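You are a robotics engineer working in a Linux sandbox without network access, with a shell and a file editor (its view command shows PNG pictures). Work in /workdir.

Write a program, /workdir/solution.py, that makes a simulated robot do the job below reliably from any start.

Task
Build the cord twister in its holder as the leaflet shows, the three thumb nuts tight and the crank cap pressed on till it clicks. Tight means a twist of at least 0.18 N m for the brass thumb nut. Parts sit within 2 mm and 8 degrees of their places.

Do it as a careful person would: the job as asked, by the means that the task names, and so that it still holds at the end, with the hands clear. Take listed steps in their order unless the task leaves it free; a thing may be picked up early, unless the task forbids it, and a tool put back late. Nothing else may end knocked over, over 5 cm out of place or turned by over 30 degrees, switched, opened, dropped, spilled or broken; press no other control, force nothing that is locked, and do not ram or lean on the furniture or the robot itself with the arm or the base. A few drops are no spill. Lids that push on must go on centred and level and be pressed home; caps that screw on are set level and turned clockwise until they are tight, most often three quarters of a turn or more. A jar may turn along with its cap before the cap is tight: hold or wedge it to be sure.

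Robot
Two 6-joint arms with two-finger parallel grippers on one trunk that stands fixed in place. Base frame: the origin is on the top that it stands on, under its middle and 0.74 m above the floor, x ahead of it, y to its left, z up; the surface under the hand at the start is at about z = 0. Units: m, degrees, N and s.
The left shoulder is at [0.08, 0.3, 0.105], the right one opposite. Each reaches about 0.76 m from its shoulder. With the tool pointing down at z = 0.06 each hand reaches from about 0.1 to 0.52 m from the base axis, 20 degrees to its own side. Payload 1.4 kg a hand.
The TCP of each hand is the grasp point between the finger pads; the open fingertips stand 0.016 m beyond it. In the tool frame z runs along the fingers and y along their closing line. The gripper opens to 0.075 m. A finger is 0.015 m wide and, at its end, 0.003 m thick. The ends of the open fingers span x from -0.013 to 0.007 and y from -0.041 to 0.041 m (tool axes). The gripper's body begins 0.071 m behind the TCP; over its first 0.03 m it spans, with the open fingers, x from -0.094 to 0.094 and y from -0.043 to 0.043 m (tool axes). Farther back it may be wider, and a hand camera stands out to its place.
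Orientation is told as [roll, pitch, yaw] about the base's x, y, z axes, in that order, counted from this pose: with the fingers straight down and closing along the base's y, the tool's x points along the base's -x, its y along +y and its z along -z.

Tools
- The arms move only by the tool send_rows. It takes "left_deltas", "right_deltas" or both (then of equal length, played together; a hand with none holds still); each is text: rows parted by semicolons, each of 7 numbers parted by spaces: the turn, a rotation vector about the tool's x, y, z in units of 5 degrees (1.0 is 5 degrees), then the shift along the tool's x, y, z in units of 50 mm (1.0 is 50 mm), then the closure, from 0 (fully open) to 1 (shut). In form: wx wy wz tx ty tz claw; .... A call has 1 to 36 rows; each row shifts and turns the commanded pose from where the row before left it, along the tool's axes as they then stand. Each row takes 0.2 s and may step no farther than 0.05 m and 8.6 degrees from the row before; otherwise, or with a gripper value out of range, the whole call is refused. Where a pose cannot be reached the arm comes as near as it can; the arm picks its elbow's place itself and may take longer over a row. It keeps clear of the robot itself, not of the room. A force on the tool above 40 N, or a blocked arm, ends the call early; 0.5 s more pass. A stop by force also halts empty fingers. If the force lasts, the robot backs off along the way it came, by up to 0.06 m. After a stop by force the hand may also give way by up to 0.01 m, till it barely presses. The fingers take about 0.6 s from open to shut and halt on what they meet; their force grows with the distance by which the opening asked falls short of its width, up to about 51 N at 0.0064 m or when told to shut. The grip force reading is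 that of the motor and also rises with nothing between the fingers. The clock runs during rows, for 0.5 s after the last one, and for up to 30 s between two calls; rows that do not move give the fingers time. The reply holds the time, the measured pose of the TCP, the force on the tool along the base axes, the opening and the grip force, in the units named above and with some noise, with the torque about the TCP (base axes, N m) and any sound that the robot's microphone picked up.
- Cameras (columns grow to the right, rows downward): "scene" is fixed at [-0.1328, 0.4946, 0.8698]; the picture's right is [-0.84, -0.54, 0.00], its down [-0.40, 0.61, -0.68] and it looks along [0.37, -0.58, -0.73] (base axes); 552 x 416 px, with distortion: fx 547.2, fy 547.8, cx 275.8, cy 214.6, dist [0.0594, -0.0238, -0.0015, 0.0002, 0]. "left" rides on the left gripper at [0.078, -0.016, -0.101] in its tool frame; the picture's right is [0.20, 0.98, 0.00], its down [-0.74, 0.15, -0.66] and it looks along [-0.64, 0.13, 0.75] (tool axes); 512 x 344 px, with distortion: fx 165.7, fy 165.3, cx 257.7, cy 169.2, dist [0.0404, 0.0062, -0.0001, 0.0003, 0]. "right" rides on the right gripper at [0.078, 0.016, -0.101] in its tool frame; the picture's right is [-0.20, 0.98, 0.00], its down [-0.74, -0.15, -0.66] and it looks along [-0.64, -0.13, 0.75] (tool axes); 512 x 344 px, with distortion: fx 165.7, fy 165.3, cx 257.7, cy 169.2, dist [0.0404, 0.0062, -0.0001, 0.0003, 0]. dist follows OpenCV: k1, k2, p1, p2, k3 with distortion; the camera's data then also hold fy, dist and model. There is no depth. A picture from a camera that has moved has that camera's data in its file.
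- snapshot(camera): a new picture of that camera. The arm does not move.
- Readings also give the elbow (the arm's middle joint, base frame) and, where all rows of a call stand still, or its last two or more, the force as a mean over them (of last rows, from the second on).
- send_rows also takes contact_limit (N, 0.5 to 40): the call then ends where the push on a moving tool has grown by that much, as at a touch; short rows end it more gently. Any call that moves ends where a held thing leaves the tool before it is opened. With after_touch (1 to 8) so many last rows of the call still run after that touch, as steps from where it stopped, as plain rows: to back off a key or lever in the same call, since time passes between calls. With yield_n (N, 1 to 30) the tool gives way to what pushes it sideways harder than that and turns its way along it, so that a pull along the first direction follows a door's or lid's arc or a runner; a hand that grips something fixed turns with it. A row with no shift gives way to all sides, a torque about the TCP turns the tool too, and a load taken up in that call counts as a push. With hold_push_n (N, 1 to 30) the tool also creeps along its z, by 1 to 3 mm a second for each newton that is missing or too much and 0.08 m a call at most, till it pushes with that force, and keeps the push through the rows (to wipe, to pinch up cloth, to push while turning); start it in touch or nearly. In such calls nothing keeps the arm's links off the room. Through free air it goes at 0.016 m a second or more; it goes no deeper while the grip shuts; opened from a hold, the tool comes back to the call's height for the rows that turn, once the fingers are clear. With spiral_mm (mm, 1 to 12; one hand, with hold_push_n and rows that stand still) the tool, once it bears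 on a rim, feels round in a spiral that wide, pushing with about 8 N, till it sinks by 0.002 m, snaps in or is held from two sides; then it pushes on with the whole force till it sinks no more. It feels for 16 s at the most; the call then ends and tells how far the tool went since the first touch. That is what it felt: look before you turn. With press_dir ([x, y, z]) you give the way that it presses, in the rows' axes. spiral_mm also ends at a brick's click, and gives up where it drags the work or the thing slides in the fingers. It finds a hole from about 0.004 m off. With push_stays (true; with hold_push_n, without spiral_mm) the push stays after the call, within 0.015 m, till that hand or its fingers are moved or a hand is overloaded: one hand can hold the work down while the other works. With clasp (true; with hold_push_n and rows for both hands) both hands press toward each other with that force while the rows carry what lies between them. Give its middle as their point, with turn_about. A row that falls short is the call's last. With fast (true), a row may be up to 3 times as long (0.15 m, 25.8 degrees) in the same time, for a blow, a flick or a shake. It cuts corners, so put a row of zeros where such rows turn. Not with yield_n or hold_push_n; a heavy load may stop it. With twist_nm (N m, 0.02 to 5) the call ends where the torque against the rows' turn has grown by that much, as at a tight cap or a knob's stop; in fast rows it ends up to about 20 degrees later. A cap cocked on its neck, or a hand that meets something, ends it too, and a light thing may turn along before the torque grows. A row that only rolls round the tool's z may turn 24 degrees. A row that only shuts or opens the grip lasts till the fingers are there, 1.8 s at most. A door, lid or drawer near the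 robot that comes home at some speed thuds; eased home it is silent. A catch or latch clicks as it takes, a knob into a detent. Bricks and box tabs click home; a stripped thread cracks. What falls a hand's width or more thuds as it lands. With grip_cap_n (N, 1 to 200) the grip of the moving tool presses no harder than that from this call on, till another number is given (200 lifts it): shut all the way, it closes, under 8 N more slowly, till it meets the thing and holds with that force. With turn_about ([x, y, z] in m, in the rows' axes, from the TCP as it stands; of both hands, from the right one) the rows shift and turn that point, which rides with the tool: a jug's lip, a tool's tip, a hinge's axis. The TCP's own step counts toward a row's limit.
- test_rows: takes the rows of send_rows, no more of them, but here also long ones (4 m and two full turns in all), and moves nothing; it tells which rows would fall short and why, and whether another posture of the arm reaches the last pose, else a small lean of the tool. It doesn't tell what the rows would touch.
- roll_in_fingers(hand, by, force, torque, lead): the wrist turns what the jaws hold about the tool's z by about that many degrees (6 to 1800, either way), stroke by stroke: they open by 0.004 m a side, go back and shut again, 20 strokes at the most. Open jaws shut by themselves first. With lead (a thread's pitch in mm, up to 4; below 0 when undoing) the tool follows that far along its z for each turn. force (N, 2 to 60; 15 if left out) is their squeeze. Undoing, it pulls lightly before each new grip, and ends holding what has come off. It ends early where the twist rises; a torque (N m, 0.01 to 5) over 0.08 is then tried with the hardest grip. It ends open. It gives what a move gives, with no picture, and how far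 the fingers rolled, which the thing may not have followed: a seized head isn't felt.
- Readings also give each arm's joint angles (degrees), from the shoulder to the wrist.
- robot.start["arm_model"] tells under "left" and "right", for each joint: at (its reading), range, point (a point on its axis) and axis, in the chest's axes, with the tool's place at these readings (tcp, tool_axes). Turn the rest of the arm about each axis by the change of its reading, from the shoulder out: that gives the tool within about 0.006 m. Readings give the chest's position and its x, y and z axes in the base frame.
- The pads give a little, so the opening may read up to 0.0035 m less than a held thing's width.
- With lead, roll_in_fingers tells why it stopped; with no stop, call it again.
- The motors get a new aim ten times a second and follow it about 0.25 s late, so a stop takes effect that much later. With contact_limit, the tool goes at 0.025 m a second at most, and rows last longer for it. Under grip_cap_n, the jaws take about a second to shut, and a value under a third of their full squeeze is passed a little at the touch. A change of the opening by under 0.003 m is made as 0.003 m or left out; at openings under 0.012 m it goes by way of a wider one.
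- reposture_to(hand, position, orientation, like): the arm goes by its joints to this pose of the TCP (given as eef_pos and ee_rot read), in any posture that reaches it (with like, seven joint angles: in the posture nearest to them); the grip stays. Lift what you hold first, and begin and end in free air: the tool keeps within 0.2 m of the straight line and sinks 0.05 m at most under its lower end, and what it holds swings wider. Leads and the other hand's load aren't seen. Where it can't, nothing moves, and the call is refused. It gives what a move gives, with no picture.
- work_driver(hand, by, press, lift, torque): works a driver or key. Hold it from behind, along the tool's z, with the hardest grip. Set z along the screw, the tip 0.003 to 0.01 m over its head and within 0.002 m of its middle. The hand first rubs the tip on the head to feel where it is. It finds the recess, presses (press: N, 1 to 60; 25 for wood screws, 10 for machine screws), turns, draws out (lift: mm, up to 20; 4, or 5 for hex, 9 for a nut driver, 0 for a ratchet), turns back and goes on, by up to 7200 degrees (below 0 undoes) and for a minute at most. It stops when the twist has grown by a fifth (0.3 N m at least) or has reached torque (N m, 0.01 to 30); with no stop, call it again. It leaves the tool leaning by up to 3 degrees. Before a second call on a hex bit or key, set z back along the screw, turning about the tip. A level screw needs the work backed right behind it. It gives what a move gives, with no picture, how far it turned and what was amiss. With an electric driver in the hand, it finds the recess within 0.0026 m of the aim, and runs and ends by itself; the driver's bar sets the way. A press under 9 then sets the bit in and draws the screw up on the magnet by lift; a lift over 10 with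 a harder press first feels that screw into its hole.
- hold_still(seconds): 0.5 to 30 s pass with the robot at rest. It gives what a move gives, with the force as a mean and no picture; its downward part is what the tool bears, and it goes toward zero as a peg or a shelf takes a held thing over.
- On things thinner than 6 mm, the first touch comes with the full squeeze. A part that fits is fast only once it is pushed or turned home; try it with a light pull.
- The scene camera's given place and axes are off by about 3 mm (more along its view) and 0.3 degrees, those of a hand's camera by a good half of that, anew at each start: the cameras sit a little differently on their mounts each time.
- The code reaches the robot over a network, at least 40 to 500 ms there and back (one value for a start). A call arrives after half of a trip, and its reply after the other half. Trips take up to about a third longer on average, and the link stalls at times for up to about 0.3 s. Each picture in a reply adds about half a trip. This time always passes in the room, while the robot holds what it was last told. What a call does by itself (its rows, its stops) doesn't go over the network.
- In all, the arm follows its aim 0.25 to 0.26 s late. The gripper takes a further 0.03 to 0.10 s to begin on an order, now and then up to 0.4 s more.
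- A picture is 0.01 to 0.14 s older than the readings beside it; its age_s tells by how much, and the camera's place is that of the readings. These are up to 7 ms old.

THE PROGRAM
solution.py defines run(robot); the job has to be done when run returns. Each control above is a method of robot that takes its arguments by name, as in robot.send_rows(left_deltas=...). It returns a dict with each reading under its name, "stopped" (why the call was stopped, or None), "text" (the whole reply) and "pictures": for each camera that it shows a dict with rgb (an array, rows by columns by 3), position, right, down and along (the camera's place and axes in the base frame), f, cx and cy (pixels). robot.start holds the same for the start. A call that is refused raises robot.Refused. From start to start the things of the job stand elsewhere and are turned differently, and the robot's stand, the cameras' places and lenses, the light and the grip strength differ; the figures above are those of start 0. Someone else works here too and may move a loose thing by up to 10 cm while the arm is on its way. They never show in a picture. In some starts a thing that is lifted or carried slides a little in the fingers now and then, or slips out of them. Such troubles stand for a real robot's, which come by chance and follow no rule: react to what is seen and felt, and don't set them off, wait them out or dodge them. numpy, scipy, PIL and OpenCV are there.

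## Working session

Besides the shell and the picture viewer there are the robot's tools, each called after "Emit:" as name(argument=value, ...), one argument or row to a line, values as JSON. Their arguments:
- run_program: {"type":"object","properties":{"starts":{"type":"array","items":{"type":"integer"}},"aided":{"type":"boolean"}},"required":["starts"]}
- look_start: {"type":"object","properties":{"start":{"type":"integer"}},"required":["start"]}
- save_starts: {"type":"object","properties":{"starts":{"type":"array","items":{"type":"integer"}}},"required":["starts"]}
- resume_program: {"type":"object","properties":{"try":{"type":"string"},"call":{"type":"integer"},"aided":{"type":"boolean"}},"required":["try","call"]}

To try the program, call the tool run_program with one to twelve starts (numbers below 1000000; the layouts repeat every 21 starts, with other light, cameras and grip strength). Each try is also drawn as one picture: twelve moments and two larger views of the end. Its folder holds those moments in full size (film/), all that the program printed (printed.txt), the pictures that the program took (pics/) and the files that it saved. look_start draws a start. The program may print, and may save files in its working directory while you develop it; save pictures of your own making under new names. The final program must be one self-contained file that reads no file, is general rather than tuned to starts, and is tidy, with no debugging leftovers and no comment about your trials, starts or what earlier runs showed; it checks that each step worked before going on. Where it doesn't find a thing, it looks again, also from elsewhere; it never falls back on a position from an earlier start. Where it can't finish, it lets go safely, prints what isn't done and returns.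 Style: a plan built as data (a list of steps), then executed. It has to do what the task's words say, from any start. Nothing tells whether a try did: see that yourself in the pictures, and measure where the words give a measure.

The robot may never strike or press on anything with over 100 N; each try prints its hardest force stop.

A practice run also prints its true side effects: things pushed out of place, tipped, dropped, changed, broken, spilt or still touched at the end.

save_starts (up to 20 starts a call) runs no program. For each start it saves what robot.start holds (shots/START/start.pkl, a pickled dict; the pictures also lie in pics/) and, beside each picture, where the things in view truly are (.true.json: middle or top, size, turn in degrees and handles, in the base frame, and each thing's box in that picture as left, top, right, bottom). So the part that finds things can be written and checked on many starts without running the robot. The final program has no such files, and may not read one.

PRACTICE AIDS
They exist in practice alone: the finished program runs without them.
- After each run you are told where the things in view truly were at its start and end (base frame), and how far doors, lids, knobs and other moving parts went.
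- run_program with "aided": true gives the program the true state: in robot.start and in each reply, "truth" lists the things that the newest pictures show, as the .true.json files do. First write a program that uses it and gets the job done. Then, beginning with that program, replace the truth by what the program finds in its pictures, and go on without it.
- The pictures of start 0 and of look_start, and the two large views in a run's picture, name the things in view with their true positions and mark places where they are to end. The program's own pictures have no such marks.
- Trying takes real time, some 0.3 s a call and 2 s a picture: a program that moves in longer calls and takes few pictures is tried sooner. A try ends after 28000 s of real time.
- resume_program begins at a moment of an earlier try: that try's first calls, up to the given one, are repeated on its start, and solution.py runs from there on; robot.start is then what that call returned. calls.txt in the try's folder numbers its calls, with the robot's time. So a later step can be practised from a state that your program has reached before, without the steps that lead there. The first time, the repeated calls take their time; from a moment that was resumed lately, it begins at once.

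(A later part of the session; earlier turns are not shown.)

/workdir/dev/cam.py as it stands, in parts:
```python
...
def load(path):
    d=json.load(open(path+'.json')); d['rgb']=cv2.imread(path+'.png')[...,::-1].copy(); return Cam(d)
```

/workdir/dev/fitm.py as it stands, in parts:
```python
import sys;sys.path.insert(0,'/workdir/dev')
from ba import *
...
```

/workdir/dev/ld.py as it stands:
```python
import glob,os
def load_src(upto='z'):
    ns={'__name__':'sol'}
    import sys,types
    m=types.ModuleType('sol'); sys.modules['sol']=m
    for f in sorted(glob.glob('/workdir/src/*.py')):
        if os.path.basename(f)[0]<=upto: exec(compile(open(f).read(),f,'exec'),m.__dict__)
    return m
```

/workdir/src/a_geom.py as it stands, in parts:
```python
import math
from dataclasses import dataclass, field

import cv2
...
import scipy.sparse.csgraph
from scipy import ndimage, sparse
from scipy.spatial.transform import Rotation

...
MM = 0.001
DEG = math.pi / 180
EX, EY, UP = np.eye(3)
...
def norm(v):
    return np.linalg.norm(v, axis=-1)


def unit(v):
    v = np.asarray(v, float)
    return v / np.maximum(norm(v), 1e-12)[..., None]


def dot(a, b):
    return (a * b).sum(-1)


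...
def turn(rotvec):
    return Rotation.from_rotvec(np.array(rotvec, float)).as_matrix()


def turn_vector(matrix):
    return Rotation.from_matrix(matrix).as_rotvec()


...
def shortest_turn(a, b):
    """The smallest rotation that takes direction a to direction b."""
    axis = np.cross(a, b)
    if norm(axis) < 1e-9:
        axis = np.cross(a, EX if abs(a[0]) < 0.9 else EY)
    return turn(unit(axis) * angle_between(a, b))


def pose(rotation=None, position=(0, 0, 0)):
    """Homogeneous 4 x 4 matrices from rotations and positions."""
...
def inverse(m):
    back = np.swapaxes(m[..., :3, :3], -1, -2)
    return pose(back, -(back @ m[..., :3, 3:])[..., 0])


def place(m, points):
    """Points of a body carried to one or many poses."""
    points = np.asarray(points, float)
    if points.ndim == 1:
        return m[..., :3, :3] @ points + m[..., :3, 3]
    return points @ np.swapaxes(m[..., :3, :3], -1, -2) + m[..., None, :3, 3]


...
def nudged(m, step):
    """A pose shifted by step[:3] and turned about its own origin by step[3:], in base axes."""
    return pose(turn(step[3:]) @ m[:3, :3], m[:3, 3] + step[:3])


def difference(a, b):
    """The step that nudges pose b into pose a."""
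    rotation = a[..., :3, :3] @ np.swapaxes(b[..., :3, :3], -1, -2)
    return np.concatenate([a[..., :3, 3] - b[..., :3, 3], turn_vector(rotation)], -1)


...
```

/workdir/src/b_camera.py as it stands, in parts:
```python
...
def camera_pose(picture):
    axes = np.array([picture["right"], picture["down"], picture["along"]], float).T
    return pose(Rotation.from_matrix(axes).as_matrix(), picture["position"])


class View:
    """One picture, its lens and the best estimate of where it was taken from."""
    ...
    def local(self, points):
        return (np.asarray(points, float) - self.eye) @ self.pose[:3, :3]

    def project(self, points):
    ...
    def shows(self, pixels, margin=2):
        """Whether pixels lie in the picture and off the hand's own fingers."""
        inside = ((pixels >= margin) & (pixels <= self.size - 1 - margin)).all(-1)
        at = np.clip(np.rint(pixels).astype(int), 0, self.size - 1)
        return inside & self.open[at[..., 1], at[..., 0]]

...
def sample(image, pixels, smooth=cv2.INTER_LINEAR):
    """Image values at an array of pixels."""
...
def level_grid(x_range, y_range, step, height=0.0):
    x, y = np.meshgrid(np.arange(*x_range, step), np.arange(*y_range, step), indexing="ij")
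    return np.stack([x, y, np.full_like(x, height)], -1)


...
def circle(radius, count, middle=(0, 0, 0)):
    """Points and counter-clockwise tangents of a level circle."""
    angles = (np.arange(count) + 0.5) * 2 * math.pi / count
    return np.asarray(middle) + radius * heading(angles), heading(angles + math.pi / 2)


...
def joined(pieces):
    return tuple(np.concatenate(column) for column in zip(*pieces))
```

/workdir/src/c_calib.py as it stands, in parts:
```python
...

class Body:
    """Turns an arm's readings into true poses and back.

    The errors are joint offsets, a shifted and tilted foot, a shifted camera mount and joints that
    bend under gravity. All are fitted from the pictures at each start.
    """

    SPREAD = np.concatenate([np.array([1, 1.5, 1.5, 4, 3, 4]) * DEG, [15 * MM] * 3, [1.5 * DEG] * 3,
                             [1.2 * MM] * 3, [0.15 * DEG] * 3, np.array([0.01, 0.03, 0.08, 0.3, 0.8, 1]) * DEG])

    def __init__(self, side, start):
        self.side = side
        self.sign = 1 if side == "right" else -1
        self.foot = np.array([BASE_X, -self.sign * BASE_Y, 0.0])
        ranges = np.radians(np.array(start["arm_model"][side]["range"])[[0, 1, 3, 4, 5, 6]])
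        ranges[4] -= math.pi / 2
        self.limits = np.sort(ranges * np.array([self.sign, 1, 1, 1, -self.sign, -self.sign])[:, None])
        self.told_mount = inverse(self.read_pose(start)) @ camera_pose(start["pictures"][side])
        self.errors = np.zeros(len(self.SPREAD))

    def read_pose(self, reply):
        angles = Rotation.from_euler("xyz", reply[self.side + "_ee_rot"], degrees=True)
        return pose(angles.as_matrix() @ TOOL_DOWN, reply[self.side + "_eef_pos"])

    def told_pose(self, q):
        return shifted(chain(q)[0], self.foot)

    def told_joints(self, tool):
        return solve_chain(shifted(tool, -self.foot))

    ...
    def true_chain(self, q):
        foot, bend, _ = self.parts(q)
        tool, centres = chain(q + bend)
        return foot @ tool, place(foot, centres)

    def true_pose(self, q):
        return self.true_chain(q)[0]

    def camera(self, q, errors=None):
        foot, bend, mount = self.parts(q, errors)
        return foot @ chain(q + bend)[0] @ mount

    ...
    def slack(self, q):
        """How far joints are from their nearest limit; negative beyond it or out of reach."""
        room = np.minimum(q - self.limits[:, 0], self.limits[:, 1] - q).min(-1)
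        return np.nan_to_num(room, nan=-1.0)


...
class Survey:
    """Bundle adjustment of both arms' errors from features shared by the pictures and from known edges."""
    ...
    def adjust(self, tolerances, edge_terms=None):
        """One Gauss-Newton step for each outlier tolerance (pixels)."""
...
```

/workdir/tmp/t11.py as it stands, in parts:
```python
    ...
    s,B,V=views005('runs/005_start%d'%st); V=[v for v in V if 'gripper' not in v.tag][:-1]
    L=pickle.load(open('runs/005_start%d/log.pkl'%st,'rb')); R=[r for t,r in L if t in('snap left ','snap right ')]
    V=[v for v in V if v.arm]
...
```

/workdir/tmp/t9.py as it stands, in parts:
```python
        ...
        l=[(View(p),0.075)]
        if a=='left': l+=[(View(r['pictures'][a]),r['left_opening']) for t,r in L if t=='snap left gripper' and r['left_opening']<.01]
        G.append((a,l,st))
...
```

```bash
cd /workdir; python - <<'E'
import json,glob,collections,numpy as np
D=collections.defaultdict(list)
for i in range(20):
    seen={}
    for f in glob.glob(f'shots/{i}/pics/*.true.json'):
        j=json.load(open(f)); j=j if isinstance(j,list) else j.get('things',j)
        for t in j:
            seen[(t['name'],tuple(t.get('centre',t.get('top',[0,0,0]))))]=t
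    for t in seen.values(): D[t['name']].append((i,t))
for n,l in D.items():
    P=np.array([t.get('centre',t.get('top')) for _,t in l]); print(n,len(l),P.min(0),P.max(0),l[0][1].get('size'))
print(D['cord twister paddle'][:1] if 'cord twister paddle' in D else '')
E
python - <<'E'
import pickle,numpy as np
s=pickle.load(open('/workdir/shots/0/start.pkl','rb'))
print(s['arm_model']['right']['range']); print(s['text'][:100])
import cv2
ims=[cv2.resize(cv2.imread(f'/workdir/shots/{i}/pics/000_left.png'),None,fx=.75,fy=.75,interpolation=cv2.INTER_AREA)[::-1,::-1] for i in range(0,20,1)]
cv2.imwrite('/workdir/tmp/a.png',np.vstack([np.hstack(ims[i:i+5]) for i in range(0,20,5)]))
E
```

```text
brass bush 59 [ 0.082 -0.225  0.008] [0.537 0.278 0.012] [0.017, 0.017, 0.016]
pinion spindle 60 [ 0.109 -0.404  0.01 ] [0.578 0.297 0.035] [0.028, 0.028, 0.055]
spacer 54 [ 0.106 -0.449  0.007] [0.505 0.044 0.024] [0.014, 0.014, 0.028]
drive gear 20 [ 0.103 -0.051  0.034] [0.559 0.255 0.044] [0.052, 0.052, 0.08]
gear cover 20 [ 0.35  -0.557  0.014] [ 0.443 -0.25   0.018] [0.128, 0.128, 0.019]
twister crank 20 [ 0.109 -0.471  0.02 ] [0.504 0.001 0.03 ] [0.065, 0.018, 0.04]
brass thumb nut 56 [ 0.078 -0.469  0.007] [0.499 0.025 0.017] [0.026, 0.026, 0.014]
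crank cap 15 [ 0.083 -0.519  0.007] [ 0.5   -0.012  0.017] [0.016, 0.016, 0.014]
twister paddle 1 [ 0.317 -0.255  0.078] [ 0.317 -0.255  0.078] [0.136, 0.198, 0.056]
die bridge 4 [0.368 0.282 0.022] [0.368 0.282 0.022] [0.264, 0.024, 0.008]
braiding die 8 [0.424 0.226 0.02 ] [0.424 0.326 0.02 ] [0.022, 0.022, 0.018]
black thumb nut 2 [0.338 0.326 0.015] [0.338 0.326 0.015] [0.026, 0.026, 0.014]
bridge board 1 [0.368 0.255 0.009] [0.368 0.255 0.009] [0.1, 0.28, 0.018]

[[-148.0, 173.0], [-88.0, 118.0], [0.0, 0.0], [2.0, 175.0], [-88.0, 88.0], [2.0, 178.0], [-118.0, 118.0]]
t: 0.0
left_eef_pos: [0.3984, 0.2972, 0.1093]
left_ee_rot: [-0.2, 1.2, 0.1]
left_ft_force: [0.1, -0.
```

View /workdir/tmp/a.png

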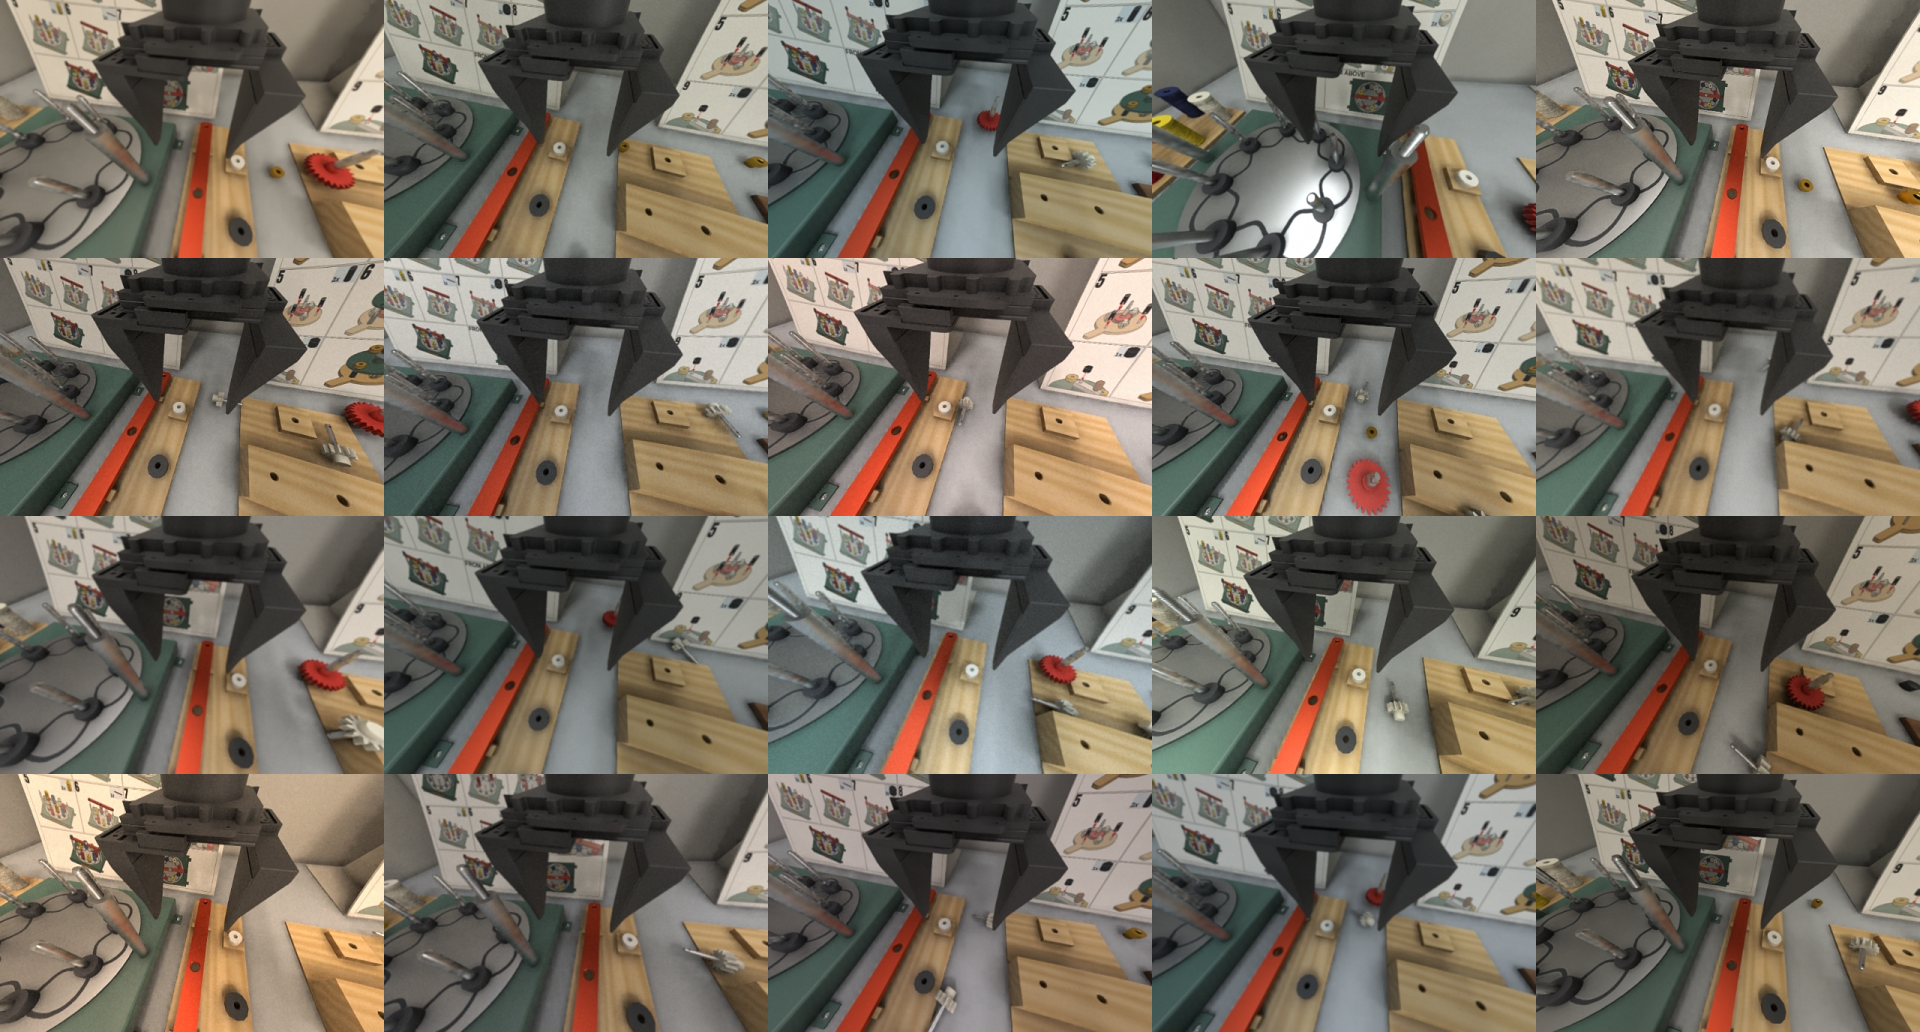

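```bash
cd /workdir; grep -n -A8 "def rows" dev/kin.py; python - <<'E'
import pickle,numpy as np
for i in range(20):
    s=pickle.load(open(f'/workdir/shots/{i}/start.pkl','rb'))
    print(i,s['left_eef_pos'],s['left_ee_rot'],s['right_eef_pos'],s['right_ee_rot'])
E
head -20 runs/005_start8/calls.txt | cut -c1-200
```

```text
37:def rows(poses,claw):
38-    out=[]
39-    for (p,R),(p1,R1) in zip(poses,poses[1:]):
40-        out.append(' '.join('%.6f'%v for v in [*(np.degrees(logm(R.T@R1))/5),*(R.T@(p1-p)/0.05),claw]))
41-    return ';'.join(out)
42-def line(p,R,p1,R1,step=0.04,ang=8):
43-    rv=logm(R.T@R1)
44-    n=int(max(1,np.ceil(np.linalg.norm(p1-p)/step),np.ceil(np.degrees(np.linalg.norm(rv))/ang)))
45-    return [(p+(p1-p)*i/n,R@expm(rv*i/n)) for i in range(n+1)]
0 [0.3984, 0.2972, 0.1093] [-0.2, 1.2, 0.1] [0.3971, -0.2964, 0.1188] [0.2, 2.2, -0.2]
1 [0.3978, 0.2959, 0.1084] [-0.4, 1.3, -0.1] [0.3971, -0.2971, 0.1182] [0.2, 2.1, -0.1]
2 [0.3969, 0.2969, 0.1065] [-0.2, 1.5, 0.1] [0.3974, -0.2962, 0.1179] [0.4, 2.1, 0.2]
3 [0.3984, 0.2968, 0.1084] [-0.3, 1.4, 0.0] [0.3974, -0.2967, 0.1182] [0.2, 2.1, 0.0]
4 [0.3976, 0.2975, 0.11] [-0.2, 1.3, 0.1] [0.397, -0.2967, 0.1187] [0.3, 2.1, 0.0]
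5 [0.3985, 0.2963, 0.1095] [-0.3, 1.1, -0.1] [0.3973, -0.2968, 0.1178] [0.2, 2.2, -0.1]
6 [0.3966, 0.2971, 0.1097] [-0.1, 1.5, 0.1] [0.3976, -0.2965, 0.1176] [0.3, 2.1, 0.0]
7 [0.397, 0.296, 0.1093] [-0.4, 1.3, -0.1] [0.3979, -0.2966, 0.1176] [0.2, 1.9, 0.0]
8 [0.3961, 0.2967, 0.1097] [-0.3, 1.6, 0.0] [0.3976, -0.2968, 0.1175] [0.2, 2.0, -0.2]
9 [0.3982, 0.2965, 0.1102] [-0.3, 1.2, 0.1] [0.396, -0.2965, 0.1196] [0.3, 2.4, 0.0]
10 [0.3963, 0.2971, 0.109] [-0.2, 1.6, 0.1] [0.398, -0.2965, 0.1175] [0.2, 1.9, 0.0]
11 [0.3979, 0.2966, 0.1038] [-0.3, 1.2, 0.0] [0.3977, -0.2967, 0.1177] [0.3, 2.1, 0.1]
12 [0.3975, 0.2963, 0.1096] [-0.3, 1.3, -0.1] [0.3977, -0.2964, 0.1176] [0.4, 2.1, 0.1]
13 [0.3959, 0.2964, 0.1101] [-0.2, 1.6, 0.0] [0.3971, -0.2968, 0.1183] [0.2, 2.1, 0.0]
14 [0.3977, 0.2964, 0.1103] [-0.3, 1.2, 0.0] [0.3977, -0.2968, 0.1181] [0.1, 2.0, -0.5]
15 [0.3964, 0.2972, 0.1095] [-0.2, 1.6, 0.0] [0.3966, -0.2965, 0.1184] [0.3, 2.2, 0.2]
16 [0.3973, 0.2995, 0.1085] [-0.1, 1.1, -0.1] [0.3983, -0.2966, 0.1214] [0.2, 1.0, 0.0]
17 [0.3972, 0.2961, 0.1098] [-0.3, 1.3, -0.1] [0.3971, -0.2968, 0.1187] [0.2, 2.2, -0.3]
18 [0.3972, 0.297, 0.1105] [-0.2, 1.4, 0.0] [0.3973, -0.2968, 0.1188] [0.2, 2.0, -0.1]
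19 [0.3939, 0.2963, 0.1104] [-0.2, 2.2, -0.1] [0.3973, -0.2973, 0.1182] [0.2, 2.1, 0.6]
1 1.2 s send_rows
2 3.2 s send_rows
3 3.6 s snapshot
4 6.5 s send_rows
5 6.6 s snapshot
6 8.4 s send_rows
7 8.7 s snapshot
8 11.6 s send_rows
9 11.8 s snapshot
10 13.3 s send_rows
11 13.5 s snapshot
12 15.4 s send_rows
13 15.6 s snapshot
14 17.4 s send_rows
15 17.6 s snapshot
16 19.6 s send_rows
17 19.8 s snapshot
18 21.3 s send_rows
19 21.5 s snapshot
20 22.9 s send_rows
```

```bash
cd /workdir; python - <<'E'
import re
s=open('src/a_geom.py').read()
s=s.replace("import math\nfrom dataclasses import dataclass, field\n","import functools\nimport math\nfrom dataclasses import dataclass, field\n")
s=s.replace("from scipy import ndimage, sparse\n","from scipy import ndimage, sparse, spatial\n")
open('src/a_geom.py','w').write(s)
s=open('src/c_calib.py').read()
s=s.replace("[1.2 * MM] * 3, [0.15 * DEG] * 3,","[2.5 * MM] * 3, [0.06 * DEG] * 3,")
s=s.replace('''        self.told_mount = inverse(self.read_pose(start)) @ camera_pose(start["pictures"][side])
''','''        self.told_mount = pose(turn(CAMERA_TURN[side]), (0.0776, self.sign * 0.016, -0.1012))
''')
s=s.replace('''class Body:''','''CAMERA_TURN = {"right": (-0.51518, -0.63271, 1.68977), "left": (-0.5997, -0.48825, 1.3037)}


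class Body:''')
open('src/c_calib.py','w').write(s)
E
cat > src/d_shapes.py <<'E'


# ---------------------------------------------------------------- keeping clear of things

WORLD = np.eye(4)


def block(frame, x, y, z, radius=0):
    """A solid given by its ranges (mm) in a frame, grown sideways by a radius."""
    ranges = np.array([x, y, z], float) * MM
    back = inverse(frame @ pose(position=ranges.mean(1)))
    return np.concatenate([back[:3].ravel(), np.ptp(ranges, axis=1) / 2, [radius * MM]])


def post(frame, radius, z, at=(0, 0)):
    return block(frame, [at[0]] * 2, [at[1]] * 2, z, radius)


def rod(a, b, radius):
    return post(pose(shortest_turn(UP, b - a), a), radius, (-radius / 2, norm(b - a) / MM + radius / 2))


def signed_distance(solids, points):
    x, y, z = (np.abs(dot(solids[..., 4 * k:4 * k + 3], points) + solids[..., 4 * k + 3]) - solids[..., 12 + k]
               for k in range(3))
    side = np.hypot(np.maximum(x, 0), np.maximum(y, 0)) + np.minimum(np.maximum(x, y), 0) - solids[..., 15]
    return np.hypot(np.maximum(side, 0), np.maximum(z, 0)) + np.minimum(np.maximum(side, z), 0)


class Cloud:
    """Points on a moving body, each with the room that it wants around it."""

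    FAR = 0.03

    def __init__(self, points, pads=0.0):
        rows = np.c_[points, np.broadcast_to(pads, len(points))]
        rows = np.resize(rows, (32 * -(-len(rows) // 32), 4))
        rows = rows[spatial.cKDTree(rows[:, :3], leafsize=4).indices].reshape(32, -1, 4)
        self.points, self.pads = rows[..., :3], rows[..., 3]
        self.middles = self.points.mean(1)
        self.radii = (norm(self.points - self.middles[:, None]) + self.pads).max(1)

    def clearance(self, poses, solids):
        """The least distance to the solids at each pose, up to FAR."""
        poses, solids = np.reshape(poses, (-1, 4, 4)), np.reshape(solids, (-1, 16))
        least = np.full(len(poses), self.FAR)
        for first in range(0, len(poses), 64):
            some = poses[first:first + 64]
            rough = signed_distance(solids, place(some, self.middles)[:, :, None]) - self.radii[:, None]
            which, group, solid = np.nonzero(rough < self.FAR)
            fine = signed_distance(solids[solid, None], place(some[which], self.points[group])) - self.pads[group]
            np.minimum.at(least, first + which, fine.min(1, initial=self.FAR))
        return least


def frustum(first, second):
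    """Corners (2, 2, 2, 3) between two level rectangles, each given as z, x range and y range in mm."""
    return np.array([[[(x, y, z) for y in ys] for x in xs] for z, xs, ys in (first, second)], float) * MM


def skin(corners, spacing):
    """Points on the faces of a frustum."""
    counts = [2 + int(norm(np.diff(corners, axis=k)).max() / (spacing * MM)) for k in range(3)]
    blends = [np.linspace((1, 0), (0, 1), count) for count in counts]
    points = np.einsum("ia,jb,kc,abcx->ijkx", *blends, corners)
    outer = np.ones(counts, bool)
    outer[1:-1, 1:-1, 1:-1] = False
    return points[outer]


FINGER = ((16, -6.5, 7.5, 2.5), (-1, -17.5, 8, 4.5), (-12, -27, 8, 6.5), (-29, -37, 8, 13),
          (-41, -52, 8.5, 18), (-53, -96, 9, 24), (-70, -96, 9, 26))
OPEN = 0.075


def hand_pieces(opening, sign):
    """The hand as frustums in the tool frame, each with its sampling step (mm)."""
    half, pieces = opening / 2 / MM, []
    for side in (1, -1):
        levels = [(z, (back, front), (side * half, side * (half + thick))) for z, back, front, thick in FINGER]
        pieces += [(frustum(a, b), step) for a, b, step in zip(levels, levels[1:], (4, 4, 6, 8, 12, 14))]
    for x, y, z in (((-98, 12), (-46, 46), (-92, -60)), ((-76, -12), (-32, 32), (-205, -92)),
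                    ((58, 96), (16 * sign - 20, 16 * sign + 20), (-124, -84)), ((-12, 70), (-12, 20), (-135, -100))):
        pieces.append((frustum((z[0], x, y), (z[1], x, y)), 16))
    return pieces


@functools.lru_cache(maxsize=None)
def hand_cloud(opening_mm, sign):
    skins = [(skin(corners, step), (step - 4) * 0.4 * MM) for corners, step in hand_pieces(opening_mm * MM, sign)]
    return Cloud(*joined([(points, np.full(len(points), pad)) for points, pad in skins]))


def cover_up(view, outlines, margin):
    """Marks the pixels behind convex point sets as showing nothing of the table."""
    mask = np.zeros(view.open.shape, np.uint8)
    for points in outlines:
        ahead = points[view.local(points)[:, 2] > 0.012]
        if len(ahead) > 2:
            cv2.fillConvexPoly(mask, cv2.convexHull(np.rint(view.project(ahead)).astype(np.int32)), 1)
    view.open &= cv2.dilate(mask, np.ones((2 * margin + 1,) * 2, np.uint8)) == 0
E
cat > dev/off.py <<'E'
import sys,pickle,time;sys.path.insert(0,'/workdir/dev')
import ld;sol=ld.load_src();from sol import *
np.set_printoptions(precision=2,suppress=True,linewidth=200)
U6=np.array([MM]*3+[DEG]*3)
def views005(run):
    L=pickle.load(open(run+'/log.pkl','rb')); s=L[0][1]; B={a:Body(a,s) for a in('right','left')}; V=[]
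    for t,r in L:
        if t.startswith('snap') and 'scene' not in t:
            a=t.split()[1]; v=View(r['pictures'][a],B.get(a)); v.tag=t; v.truth=r.get('truth'); v.name=a
            v.q=v.arm.told_joints(v.arm.read_pose(r)); v.opening=r[a+'_opening']; v.pose=v.arm.told_mount
            cover_up(v,[skin(c,10) for c,_ in hand_pieces(v.opening,v.arm.sign)[:-2]],5); v.pose=v.told
            V.append(v)
    return s,B,V
def ortho(v,xr,yr,z,res):
    P=level_grid(xr,yr,res,z)[::-1,::-1]; uv=v.project(P)
    return sample(v.rgb,uv,cv2.INTER_CUBIC),v.shows(uv)
def gridded(im,xr,yr,res,step,x0=0,y0=0):
    im=np.ascontiguousarray(im[...,::-1]).astype(np.uint8); H,W=im.shape[:2]
    for x in np.arange(np.ceil(xr[0]/step),xr[1]/step)*step:
        r=int(round(H-1-(x-xr[0])/res)); cv2.putText(im,'%d'%round(x*1000),(0,r+4),0,0.4,(0,0,255),1)
        for y in np.arange(np.ceil(yr[0]/step),yr[1]/step)*step:
            c=int(round(W-1-(y-yr[0])/res)); cv2.circle(im,(c,r),1,(255,0,0),-1); cv2.putText(im,'%d'%round(y*1000),(c-12,10),0,0.4,(0,0,255),1)
    return im
def zoom(v,k,box=None,gamma=1):
    "enlarged BGR crop and a function that draws world points in it"
    x0,y0,x1,y1=box or (0,0,*v.size)
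    M=np.array([[k,0,-k*x0],[0,k,-k*y0]],float); im=cv2.warpAffine(v.rgb[...,::-1],M,(int((x1-x0)*k),int((y1-y0)*k)),flags=cv2.INTER_CUBIC)
    if gamma!=1: im=(255*(im/255.)**gamma).astype(np.uint8)
    def dots(P,c=(0,255,0),r=0):
        for p in (v.project(P)-[x0,y0])*k: cv2.circle(im,(int(round(p[0])),int(round(p[1]))),r,c,-1)
    return im,dots
def around(v,p,size,out=300,gamma=1):
    c=v.project(p); h=size/2*v.focal[0]/v.local(p)[2]
    return zoom(v,(out+.01)/(2*h),(c[0]-h,c[1]-h,c[0]+h,c[1]+h),gamma)
def sheet(ims,n,path='/workdir/tmp/a.png'):
    ims=list(ims); ims+=[0*ims[0]]*(-len(ims)%n); cv2.imwrite(path,np.vstack([np.hstack(ims[i:i+n]) for i in range(0,len(ims),n)]))
E
cat > tmp/t12.py <<'E'
import sys;sys.path.insert(0,'dev')
from off import *
s,B,V=views005('runs/005_start8'); W=[v for v in V if 'gripper' in v.tag]; V=[v for v in V if 'gripper' not in v.tag]
S=Survey(list(B.values()),V);S.adjust([8,6,4,3,2,1.5,1,.7,.6,.5,.5]); pickle.dump((B,V,W),open('tmp/V8.pkl','wb'))
out=[]
for i in(0,2,4,6):
    r,l=W[i],W[i+1]; r.pose=B['right'].camera(r.q); T=B['left'].true_pose(l.q)
    im,d=around(r,place(T,(-.01,0,-.08)),.3,480,.6)
    for c,st in hand_pieces(l.opening,-1): 
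        P=place(T,c.reshape(-1,3))
        for a in range(8):
            for b in(1,2,4):
                if not a&b: d(np.linspace(P[a],P[a|b],14))
    out.append(im)
for v in(W[1],W[7],W[0]):
    v.pose=v.arm.mount; im,d=zoom(v,1.5,(96,24,416,344),.6)
    for c,st in hand_pieces(v.opening,v.arm.sign)[:-2]: 
        P=c.reshape(-1,3)
        for a in range(8):
            for b in(1,2,4):
                if not a&b: Q=np.linspace(P[a],P[a|b],14); d(Q[v.local(Q)[:,2]>.01])
    out.append(im)
sheet(out,4)
E
python tmp/t12.py
```

```text
(no output)
```

View /workdir/tmp/a.png

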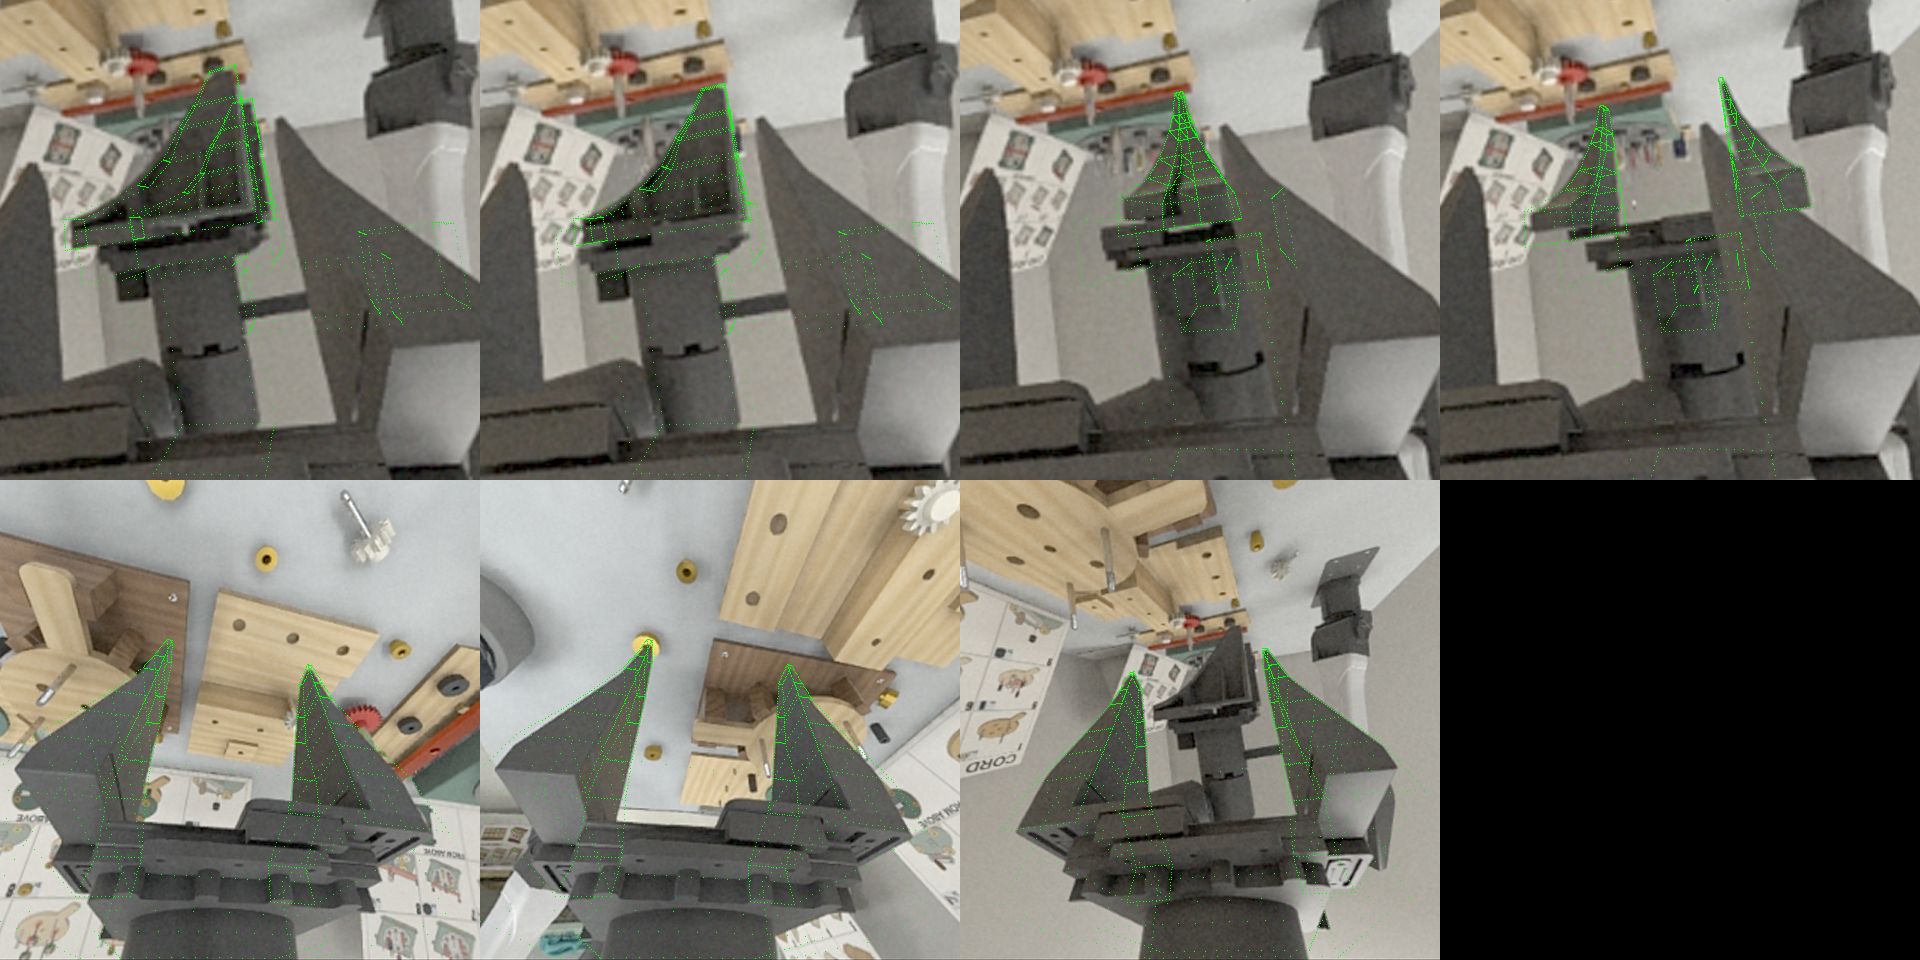

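```bash
cd /workdir; cat > src/e_arm.py <<'E'


# ---------------------------------------------------------------- moving an arm

class Trouble(Exception):
    """Something went otherwise than planned; the step may be tried again."""


ROW_SHIFT, ROW_TURN = 0.05, 5 * DEG


def between(a, b, shift=0.01, angle=4 * DEG):
    """Poses on the straight way from a to b, without a."""
    step = difference(b, a)
    count = max(1, math.ceil(norm(step[:3]) / shift), math.ceil(norm(step[3:]) / angle))
    return np.array([nudged(a, step * (k + 1) / count) for k in range(count)])


def joint_steps(a, b, angle=3 * DEG):
    return np.linspace(a, b, 2 + int(np.abs(b - a).max() / angle))[1:]


class Arm(Body):
    """An arm's readings, the pose it was last told to take, and its basic moves."""

    def __init__(self, robot, side):
        super().__init__(side, robot.start)
        self.limits[2, 0] = 25 * DEG
        self.robot, self.claw = robot, 0.0
        self.note(robot.start)
        self.command = self.read

    def note(self, reply):
        self.read = self.read_pose(reply)
        self.q = self.told_joints(self.read)
        self.opening = reply[self.side + "_opening"]
        self.force = np.array(reply[self.side + "_ft_force"])
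        self.reply = reply

    @property
    def tool(self):
        return self.true_pose(self.q)

    def play(self, told_poses, **options):
        """Sends poses, in the terms of the readings, as rows. Gives why it stopped early, if it did."""
        for first in range(0, len(told_poses), 36):
            rows = []
            for told in told_poses[first:first + 36]:
                step = inverse(self.command) @ told
                rows.append([*turn_vector(step[:3, :3]) / ROW_TURN, *step[:3, 3] / ROW_SHIFT, self.claw])
                self.command = told
            text = ";".join(" ".join(f"{value:.5f}" for value in row) for row in rows)
            self.note(self.robot.send_rows(**{self.side + "_deltas": text}, **options))
            if self.reply["stopped"] or "out of reach" in self.reply["text"]:
                self.command = self.read
                return self.reply["stopped"] or "out of reach"
        return None

    def follow(self, corners, rest=0):
        """Moves through joint positions in rows as long as allowed."""
        q, told = self.told_joints(self.command), [self.command]
        fine = self.told_pose(np.concatenate([joint_steps(a, b, 0.5 * DEG) for a, b in zip([q, *corners], corners)]))
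        for here, beyond in zip(fine, fine[1:]):
            step = difference(beyond, told[-1])
            if norm(step[:3]) > 0.042 or norm(step[3:]) > 8 * DEG:
                told.append(here)
        stopped = self.play(told[1:] + [fine[-1]] * (1 + rest))
        if stopped:
            raise Trouble(f"the {self.side} arm was stopped: {stopped}")

    def look(self):
        view = View(self.robot.snapshot(camera=self.side)["pictures"][self.side], self)
        view.q, view.pose = self.q, self.mount
        cover_up(view, [skin(corners, 10) for corners, _ in hand_pieces(self.opening, self.sign)[:-2]], 4)
        view.pose = self.camera(self.q)
        return view
E
cat > tmp/pick_survey.py <<'E'
import sys;sys.path.insert(0,'dev')
from off import *
rng=np.random.default_rng(int(sys.argv[1]))
s=pickle.load(open('shots/0/start.pkl','rb'))
class R: start=s
OBS=np.array([block(WORLD,(-100,900),(-900,900),(-100,135)),block(WORLD,(530,900),(-900,900),(0,450)),block(WORLD,(200,900),(240,900),(0,190)),post(WORLD,60,(0,900))])
def links(b,Q):
    T,c=b.true_chain(Q); t=np.linspace(0,1,6)[:,None]
    return np.concatenate([c[:,1,None]*(1-t)+c[:,2,None]*t,c[:,3,None]],1)
def safe(b,Q):
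    Q=np.atleast_2d(Q); T=b.true_pose(Q); own=[post(WORLD,70,(0,180),(60,-300*b.sign)),post(WORLD,110,(0,500),(60,300*b.sign))]
    c=hand_cloud(75,b.sign).clearance(T,np.vstack([OBS,own]))
    l=signed_distance(OBS,links(b,Q)[:,:,None]).min((1,2))-.05
    return (c>0.0)&(l>0)&(b.slack(Q)>4*DEG)
G=level_grid((.06,.6),(-.62,.34),.03,.01).reshape(-1,3)
G=G[(np.hypot(G[:,0]-.06,np.abs(G[:,1])-.3)>.07)&(np.hypot(G[:,0],G[:,1])>.08)]
wt=np.where(G[:,1]<-.55,.4,1)
C=[]
for side in('right','left'):
    b=Arm(R,side); lo,hi=b.limits.T.copy(); lo[0],hi[0]=np.sort(np.array([-70,85])*DEG*b.sign); lo[1],hi[1]=-40*DEG,65*DEG; lo[3]=20*DEG
    Q=np.radians(np.round(rng.uniform(np.degrees(lo),np.degrees(hi),(60000,6))/2)*2); cam=b.camera(Q); Q=Q[(cam[:,2,3]<.33)&(cam[:,2,2]<-.6)&(cam[:,2,3]>.15)]; Q=Q[safe(b,Q)][:1500]
    v=View(s['pictures'][side]); v.pose=b.mount; cover_up(v,[skin(c,10) for c,_ in hand_pieces(.075,b.sign)[:-2]],5)
    for q in Q:
        v.pose=b.camera(q); d=v.eye-G; r=norm(d); qual=v.shows(v.project(G),8)*(v.local(G)[:,2]>0)*np.clip((.42-r)/.16,0,1)*np.clip((d[:,2]/r-.4)/.25,0,1)
        J=np.stack([difference(b.camera(q,e*1e-5),v.pose)/1e-5 for e in np.eye(24)],1)*Body.SPREAD/np.array([.6*MM]*3+[.12*DEG]*3)[:,None]
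        C.append((side,q,qual,unit(d),J.T@J))
    print(side,len(Q))
QU=np.array([c[2] for c in C]);D=np.array([c[3] for c in C])*QU[...,None];H=np.array([c[4] for c in C]);SI=np.array([c[0]=='left' for c in C])
def scores(ch):
    n=QU[ch].sum(0)+QU; m=D[ch].sum(0)+D; spread=n-norm(m)  # grows with the variety of directions
    cov=((1-np.exp(-n/2.0))+ (1-np.exp(-spread/.5)))@wt/wt.sum()
    base=[np.eye(24)+H[[i for i in ch if SI[i]==k]].sum(0) for k in(0,1)]
    ld=np.linalg.slogdet(np.array(base)[SI.astype(int)]+H)[1]+np.array([np.linalg.slogdet(base[1])[1],np.linalg.slogdet(base[0])[1]])[SI.astype(int)]
    return cov+.004*ld
ch=[]
for i in range(22): ch.append(int(scores(ch).argmax()))
for it in range(3):
    for i in range(len(ch)): sc=scores(ch[:i]+ch[i+1:]); ch[i]=int(sc.argmax())
    print(sc.max())
n=QU[ch].sum(0); print(np.percentile(n,[0,2,10,50,90]))
for side in('right','left'):
    b=Arm(R,side); Q=[np.radians([0,-20,110,40,0,0])]+[C[i][1] for i in ch if C[i][0]==side]
    W=np.array([[np.abs((a-c)*[1.5,1.5,1.5,1,1,1]).max()+(0 if safe(b,joint_steps(a,c)).all() else 50) for c in Q] for a in Q])
    best=None
    for t in range(300):
        o=[0]+list(1+rng.permutation(len(Q)-1))+[0]; L=lambda o:W[o[:-1],o[1:]].sum(); imp=True
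        while imp:
            imp=False
            for i in range(1,len(o)-2):
                for j in range(i+1,len(o)-1):
                    p=o[:i]+o[i:j+1][::-1]+o[j+1:]
                    if L(p)<L(o)-1e-9: o=p;imp=True
        if best is None or L(o)<L(best): best=o
    print(side,L(best),[tuple(int(x) for x in np.round(np.degrees(Q[i]))) for i in best[1:-1]])
    print(b.camera(np.array(Q)[best])[:,:3,3].T, b.true_pose(Q[0]))
E
(python tmp/pick_survey.py 1 > tmp/o1.txt 2>&1 &  python tmp/pick_survey.py 2 > tmp/o2.txt 2>&1; wait); cat tmp/o1.txt tmp/o2.txt
```

```text
right 453
left 173
1.9400896171060975
1.9411578654663222
1.9426676830284033
[0.   0.33 0.92 2.77 4.44]
right 18.203784098300858 [(-54, -16, 110, 76, -12, 60), (-24, 16, 80, 82, -14, 100), (-20, 14, 84, 66, -14, 90), (18, 16, 90, 80, -40, 102), (46, 30, 64, 78, -14, 112), (28, -2, 98, 72, 0, 68), (78, -26, 116, 82, 6, 6), (46, 34, 52, 80, 8, -12), (0, -12, 108, 82, -4, -86), (48, 50, 32, 82, 26, -108), (4, -14, 114, 50, -16, -106), (10, 20, 78, 68, 14, -106), (-36, -4, 110, 72, 28, -96), (-34, -20, 110, 78, 6, -14)]
[[ 0.26  0.06  0.33  0.34  0.43  0.46  0.31  0.06  0.25  0.29  0.32  0.39  0.47  0.37  0.16  0.26]
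 [-0.28 -0.48 -0.57 -0.55 -0.32 -0.07 -0.29 -0.25 -0.03 -0.18  0.18 -0.19 -0.1  -0.36 -0.31 -0.28]
 [ 0.23  0.27  0.29  0.28  0.3   0.27  0.25  0.25  0.24  0.25  0.3   0.26  0.28  0.28  0.26  0.23]] [[-0.64  0.    0.77  0.39]
 [ 0.    1.    0.   -0.3 ]
 [-0.77  0.   -0.64  0.22]
 [ 0.    0.    0.    1.  ]]
left 12.810716709638378 [(-76, 28, 62, 82, 14, -84), (-24, 16, 76, 80, -4, -112), (-24, 16, 76, 80, -4, -112), (-48, -22, 118, 66, -30, 22), (-22, -6, 112, 38, -14, 100), (-52, 28, 68, 76, -26, 68), (-50, -10, 104, 78, 0, 60), (-66, -26, 116, 78, 34, -48)]
[[ 0.26  0.28  0.46  0.46  0.06  0.33  0.18  0.1   0.18  0.26]
 [ 0.28 -0.03  0.25  0.25  0.17  0.05 -0.08  0.08  0.27  0.28]
 [ 0.23  0.29  0.27  0.27  0.26  0.29  0.29  0.26  0.3   0.23]] [[-0.64  0.    0.77  0.39]
 [ 0.    1.    0.    0.3 ]
 [-0.77  0.   -0.64  0.22]
 [ 0.    0.    0.    1.  ]]
right 408
left 218
1.937005363098813
1.937005363098813
1.937005363098813
[0.   0.32 0.85 2.81 4.42]
right 17.348572764823633 [(-18, -8, 120, 22, 12, -112), (70, 8, 94, 46, 6, -86), (28, -36, 120, 78, 8, -38), (10, 12, 84, 80, 2, -104), (-38, 4, 92, 76, -2, -52), (-50, 36, 60, 60, 34, -84), (-16, -6, 102, 78, -6, 4), (-42, -14, 112, 78, -18, 60), (-18, -4, 100, 70, -6, 82), (26, 16, 82, 82, -20, 100), (40, -18, 114, 74, -20, 36), (62, 8, 88, 78, -4, 82), (54, 36, 56, 62, -22, 88)]
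[[ 0.26  0.44  0.07  0.07  0.41  0.32  0.46  0.19  0.09  0.26  0.43  0.19  0.3   0.43  0.26]
 [-0.28 -0.3   0.1  -0.19 -0.12 -0.37 -0.56 -0.34 -0.48 -0.5  -0.27 -0.29 -0.1  -0.02 -0.28]
 [ 0.23  0.29  0.27  0.26  0.27  0.25  0.3   0.25  0.28  0.27  0.29  0.26  0.27  0.28  0.23]] [[-0.64  0.    0.77  0.39]
 [ 0.    1.    0.   -0.3 ]
 [-0.77  0.   -0.64  0.22]
 [ 0.    0.    0.    1.  ]]
left 12.07767842380076 [(-56, 36, 60, 44, -4, -114), (-46, 30, 56, 78, 6, -90), (-66, 8, 102, 66, 36, -102), (-32, 4, 88, 78, 4, -92), (-32, 4, 88, 78, 4, -92), (-40, -34, 118, 80, -14, 14), (-32, 22, 82, 74, -34, 72), (-22, -12, 108, 70, 12, 114), (-72, 30, 60, 72, -12, 50)]
[[ 0.26  0.46  0.44  0.32  0.38  0.38  0.05  0.29  0.32  0.07  0.26]
 [ 0.28 -0.09  0.09  0.06  0.25  0.25  0.23 -0.    0.1  -0.09  0.28]
 [ 0.23  0.26  0.29  0.29  0.29  0.29  0.26  0.29  0.26  0.26  0.23]] [[-0.64  0.    0.77  0.39]
 [ 0.    1.    0.    0.3 ]
 [-0.77  0.   -0.64  0.22]
 [ 0.    0.    0.    1.  ]]
```

```bash
cd /workdir; sed -i 's/(60000,6))\/2)\*2); cam=b.camera(Q); Q=Q\[(cam\[:,2,3\]<.33)&(cam\[:,2,2\]<-.6)&(cam\[:,2,3\]>.15)\]; Q=Q\[safe(b,Q)\]\[:1500\]/(500000,6))\/2)*2); cam=b.camera(Q); Q=Q[(cam[:,2,3]<.31)\&(cam[:,2,2]<-.6)\&(cam[:,2,3]>.15)]; Q=Q[b.true_pose(Q)[:,2,3]>.145]; Q=Q[safe(b,Q)][:2500]/; s/range(22)/range(24)/; s/    return cov+.004\*ld/    near=np.zeros(len(C),bool)\n    for i in ch: near|=(SI==SI[i])\&(np.abs(QQ-QQ[i]).max(1)<20*DEG)\n    return cov+.004*ld-near/; s/^def scores/QQ=np.array([c[1] for c in C])\ndef scores/' tmp/pick_survey.py; time python tmp/pick_survey.py 1
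```

```text
right 2171
left 897
2.113684902068193
2.1148471478027058
2.1148471478027058
[0.   0.38 1.29 3.24 4.78]
right 18.133970928221085 [(-14, -24, 116, 80, 8, 46), (-26, 10, 88, 78, -10, 100), (-66, -24, 116, 72, 8, 98), (22, -2, 106, 48, -6, 110), (46, 30, 64, 78, -14, 112), (56, -26, 116, 72, 2, -56), (46, 34, 52, 80, 8, -12), (-24, -8, 118, 82, 34, -74), (-58, 38, 58, 70, 40, -80), (-40, 24, 74, 78, 20, -90), (-8, 16, 76, 80, -4, -112), (-22, 14, 80, 82, -4, -50), (-4, -18, 112, 78, -8, -40)]
[[ 0.26  0.13  0.3   0.04  0.43  0.46  0.04  0.25  0.3   0.41  0.45  0.49  0.35  0.19  0.26]
 [-0.28 -0.39 -0.56 -0.53 -0.29 -0.07 -0.12 -0.03 -0.26 -0.6  -0.45 -0.26 -0.31 -0.23 -0.28]
 [ 0.23  0.24  0.27  0.25  0.27  0.27  0.26  0.24  0.28  0.3   0.28  0.27  0.25  0.24  0.23]] [[-0.64  0.    0.77  0.39]
 [ 0.    1.    0.   -0.3 ]
 [-0.77  0.   -0.64  0.22]
 [ 0.    0.    0.    1.  ]]
left 14.817845349431858 [(-70, 46, 34, 82, 6, -82), (-64, -32, 120, 70, 2, 62), (-34, 10, 84, 82, 10, 114), (-28, 40, 56, 76, -42, 108), (-56, -20, 112, 74, -2, 24), (-30, 8, 88, 74, -4, -18), (-40, -8, 106, 74, 10, -58), (-28, 14, 84, 70, 16, -104), (-34, 4, 102, 40, 10, -108), (-52, 38, 58, 76, 32, -114), (-80, 24, 68, 82, 0, -94)]
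[[ 0.26  0.33  0.02  0.33  0.44  0.07  0.25  0.26  0.45  0.44  0.46  0.25  0.26]
 [ 0.28 -0.08  0.13  0.01 -0.05  0.17  0.21  0.27  0.25  0.2   0.01 -0.05  0.28]
 [ 0.23  0.26  0.25  0.26  0.3   0.25  0.24  0.26  0.29  0.27  0.29  0.26  0.23]] [[-0.64  0.    0.77  0.39]
 [ 0.    1.    0.    0.3 ]
 [-0.77  0.   -0.64  0.22]
 [ 0.    0.    0.    1.  ]]
real	1m7.330s
user	1m13.111s
sys	0m3.125s
```

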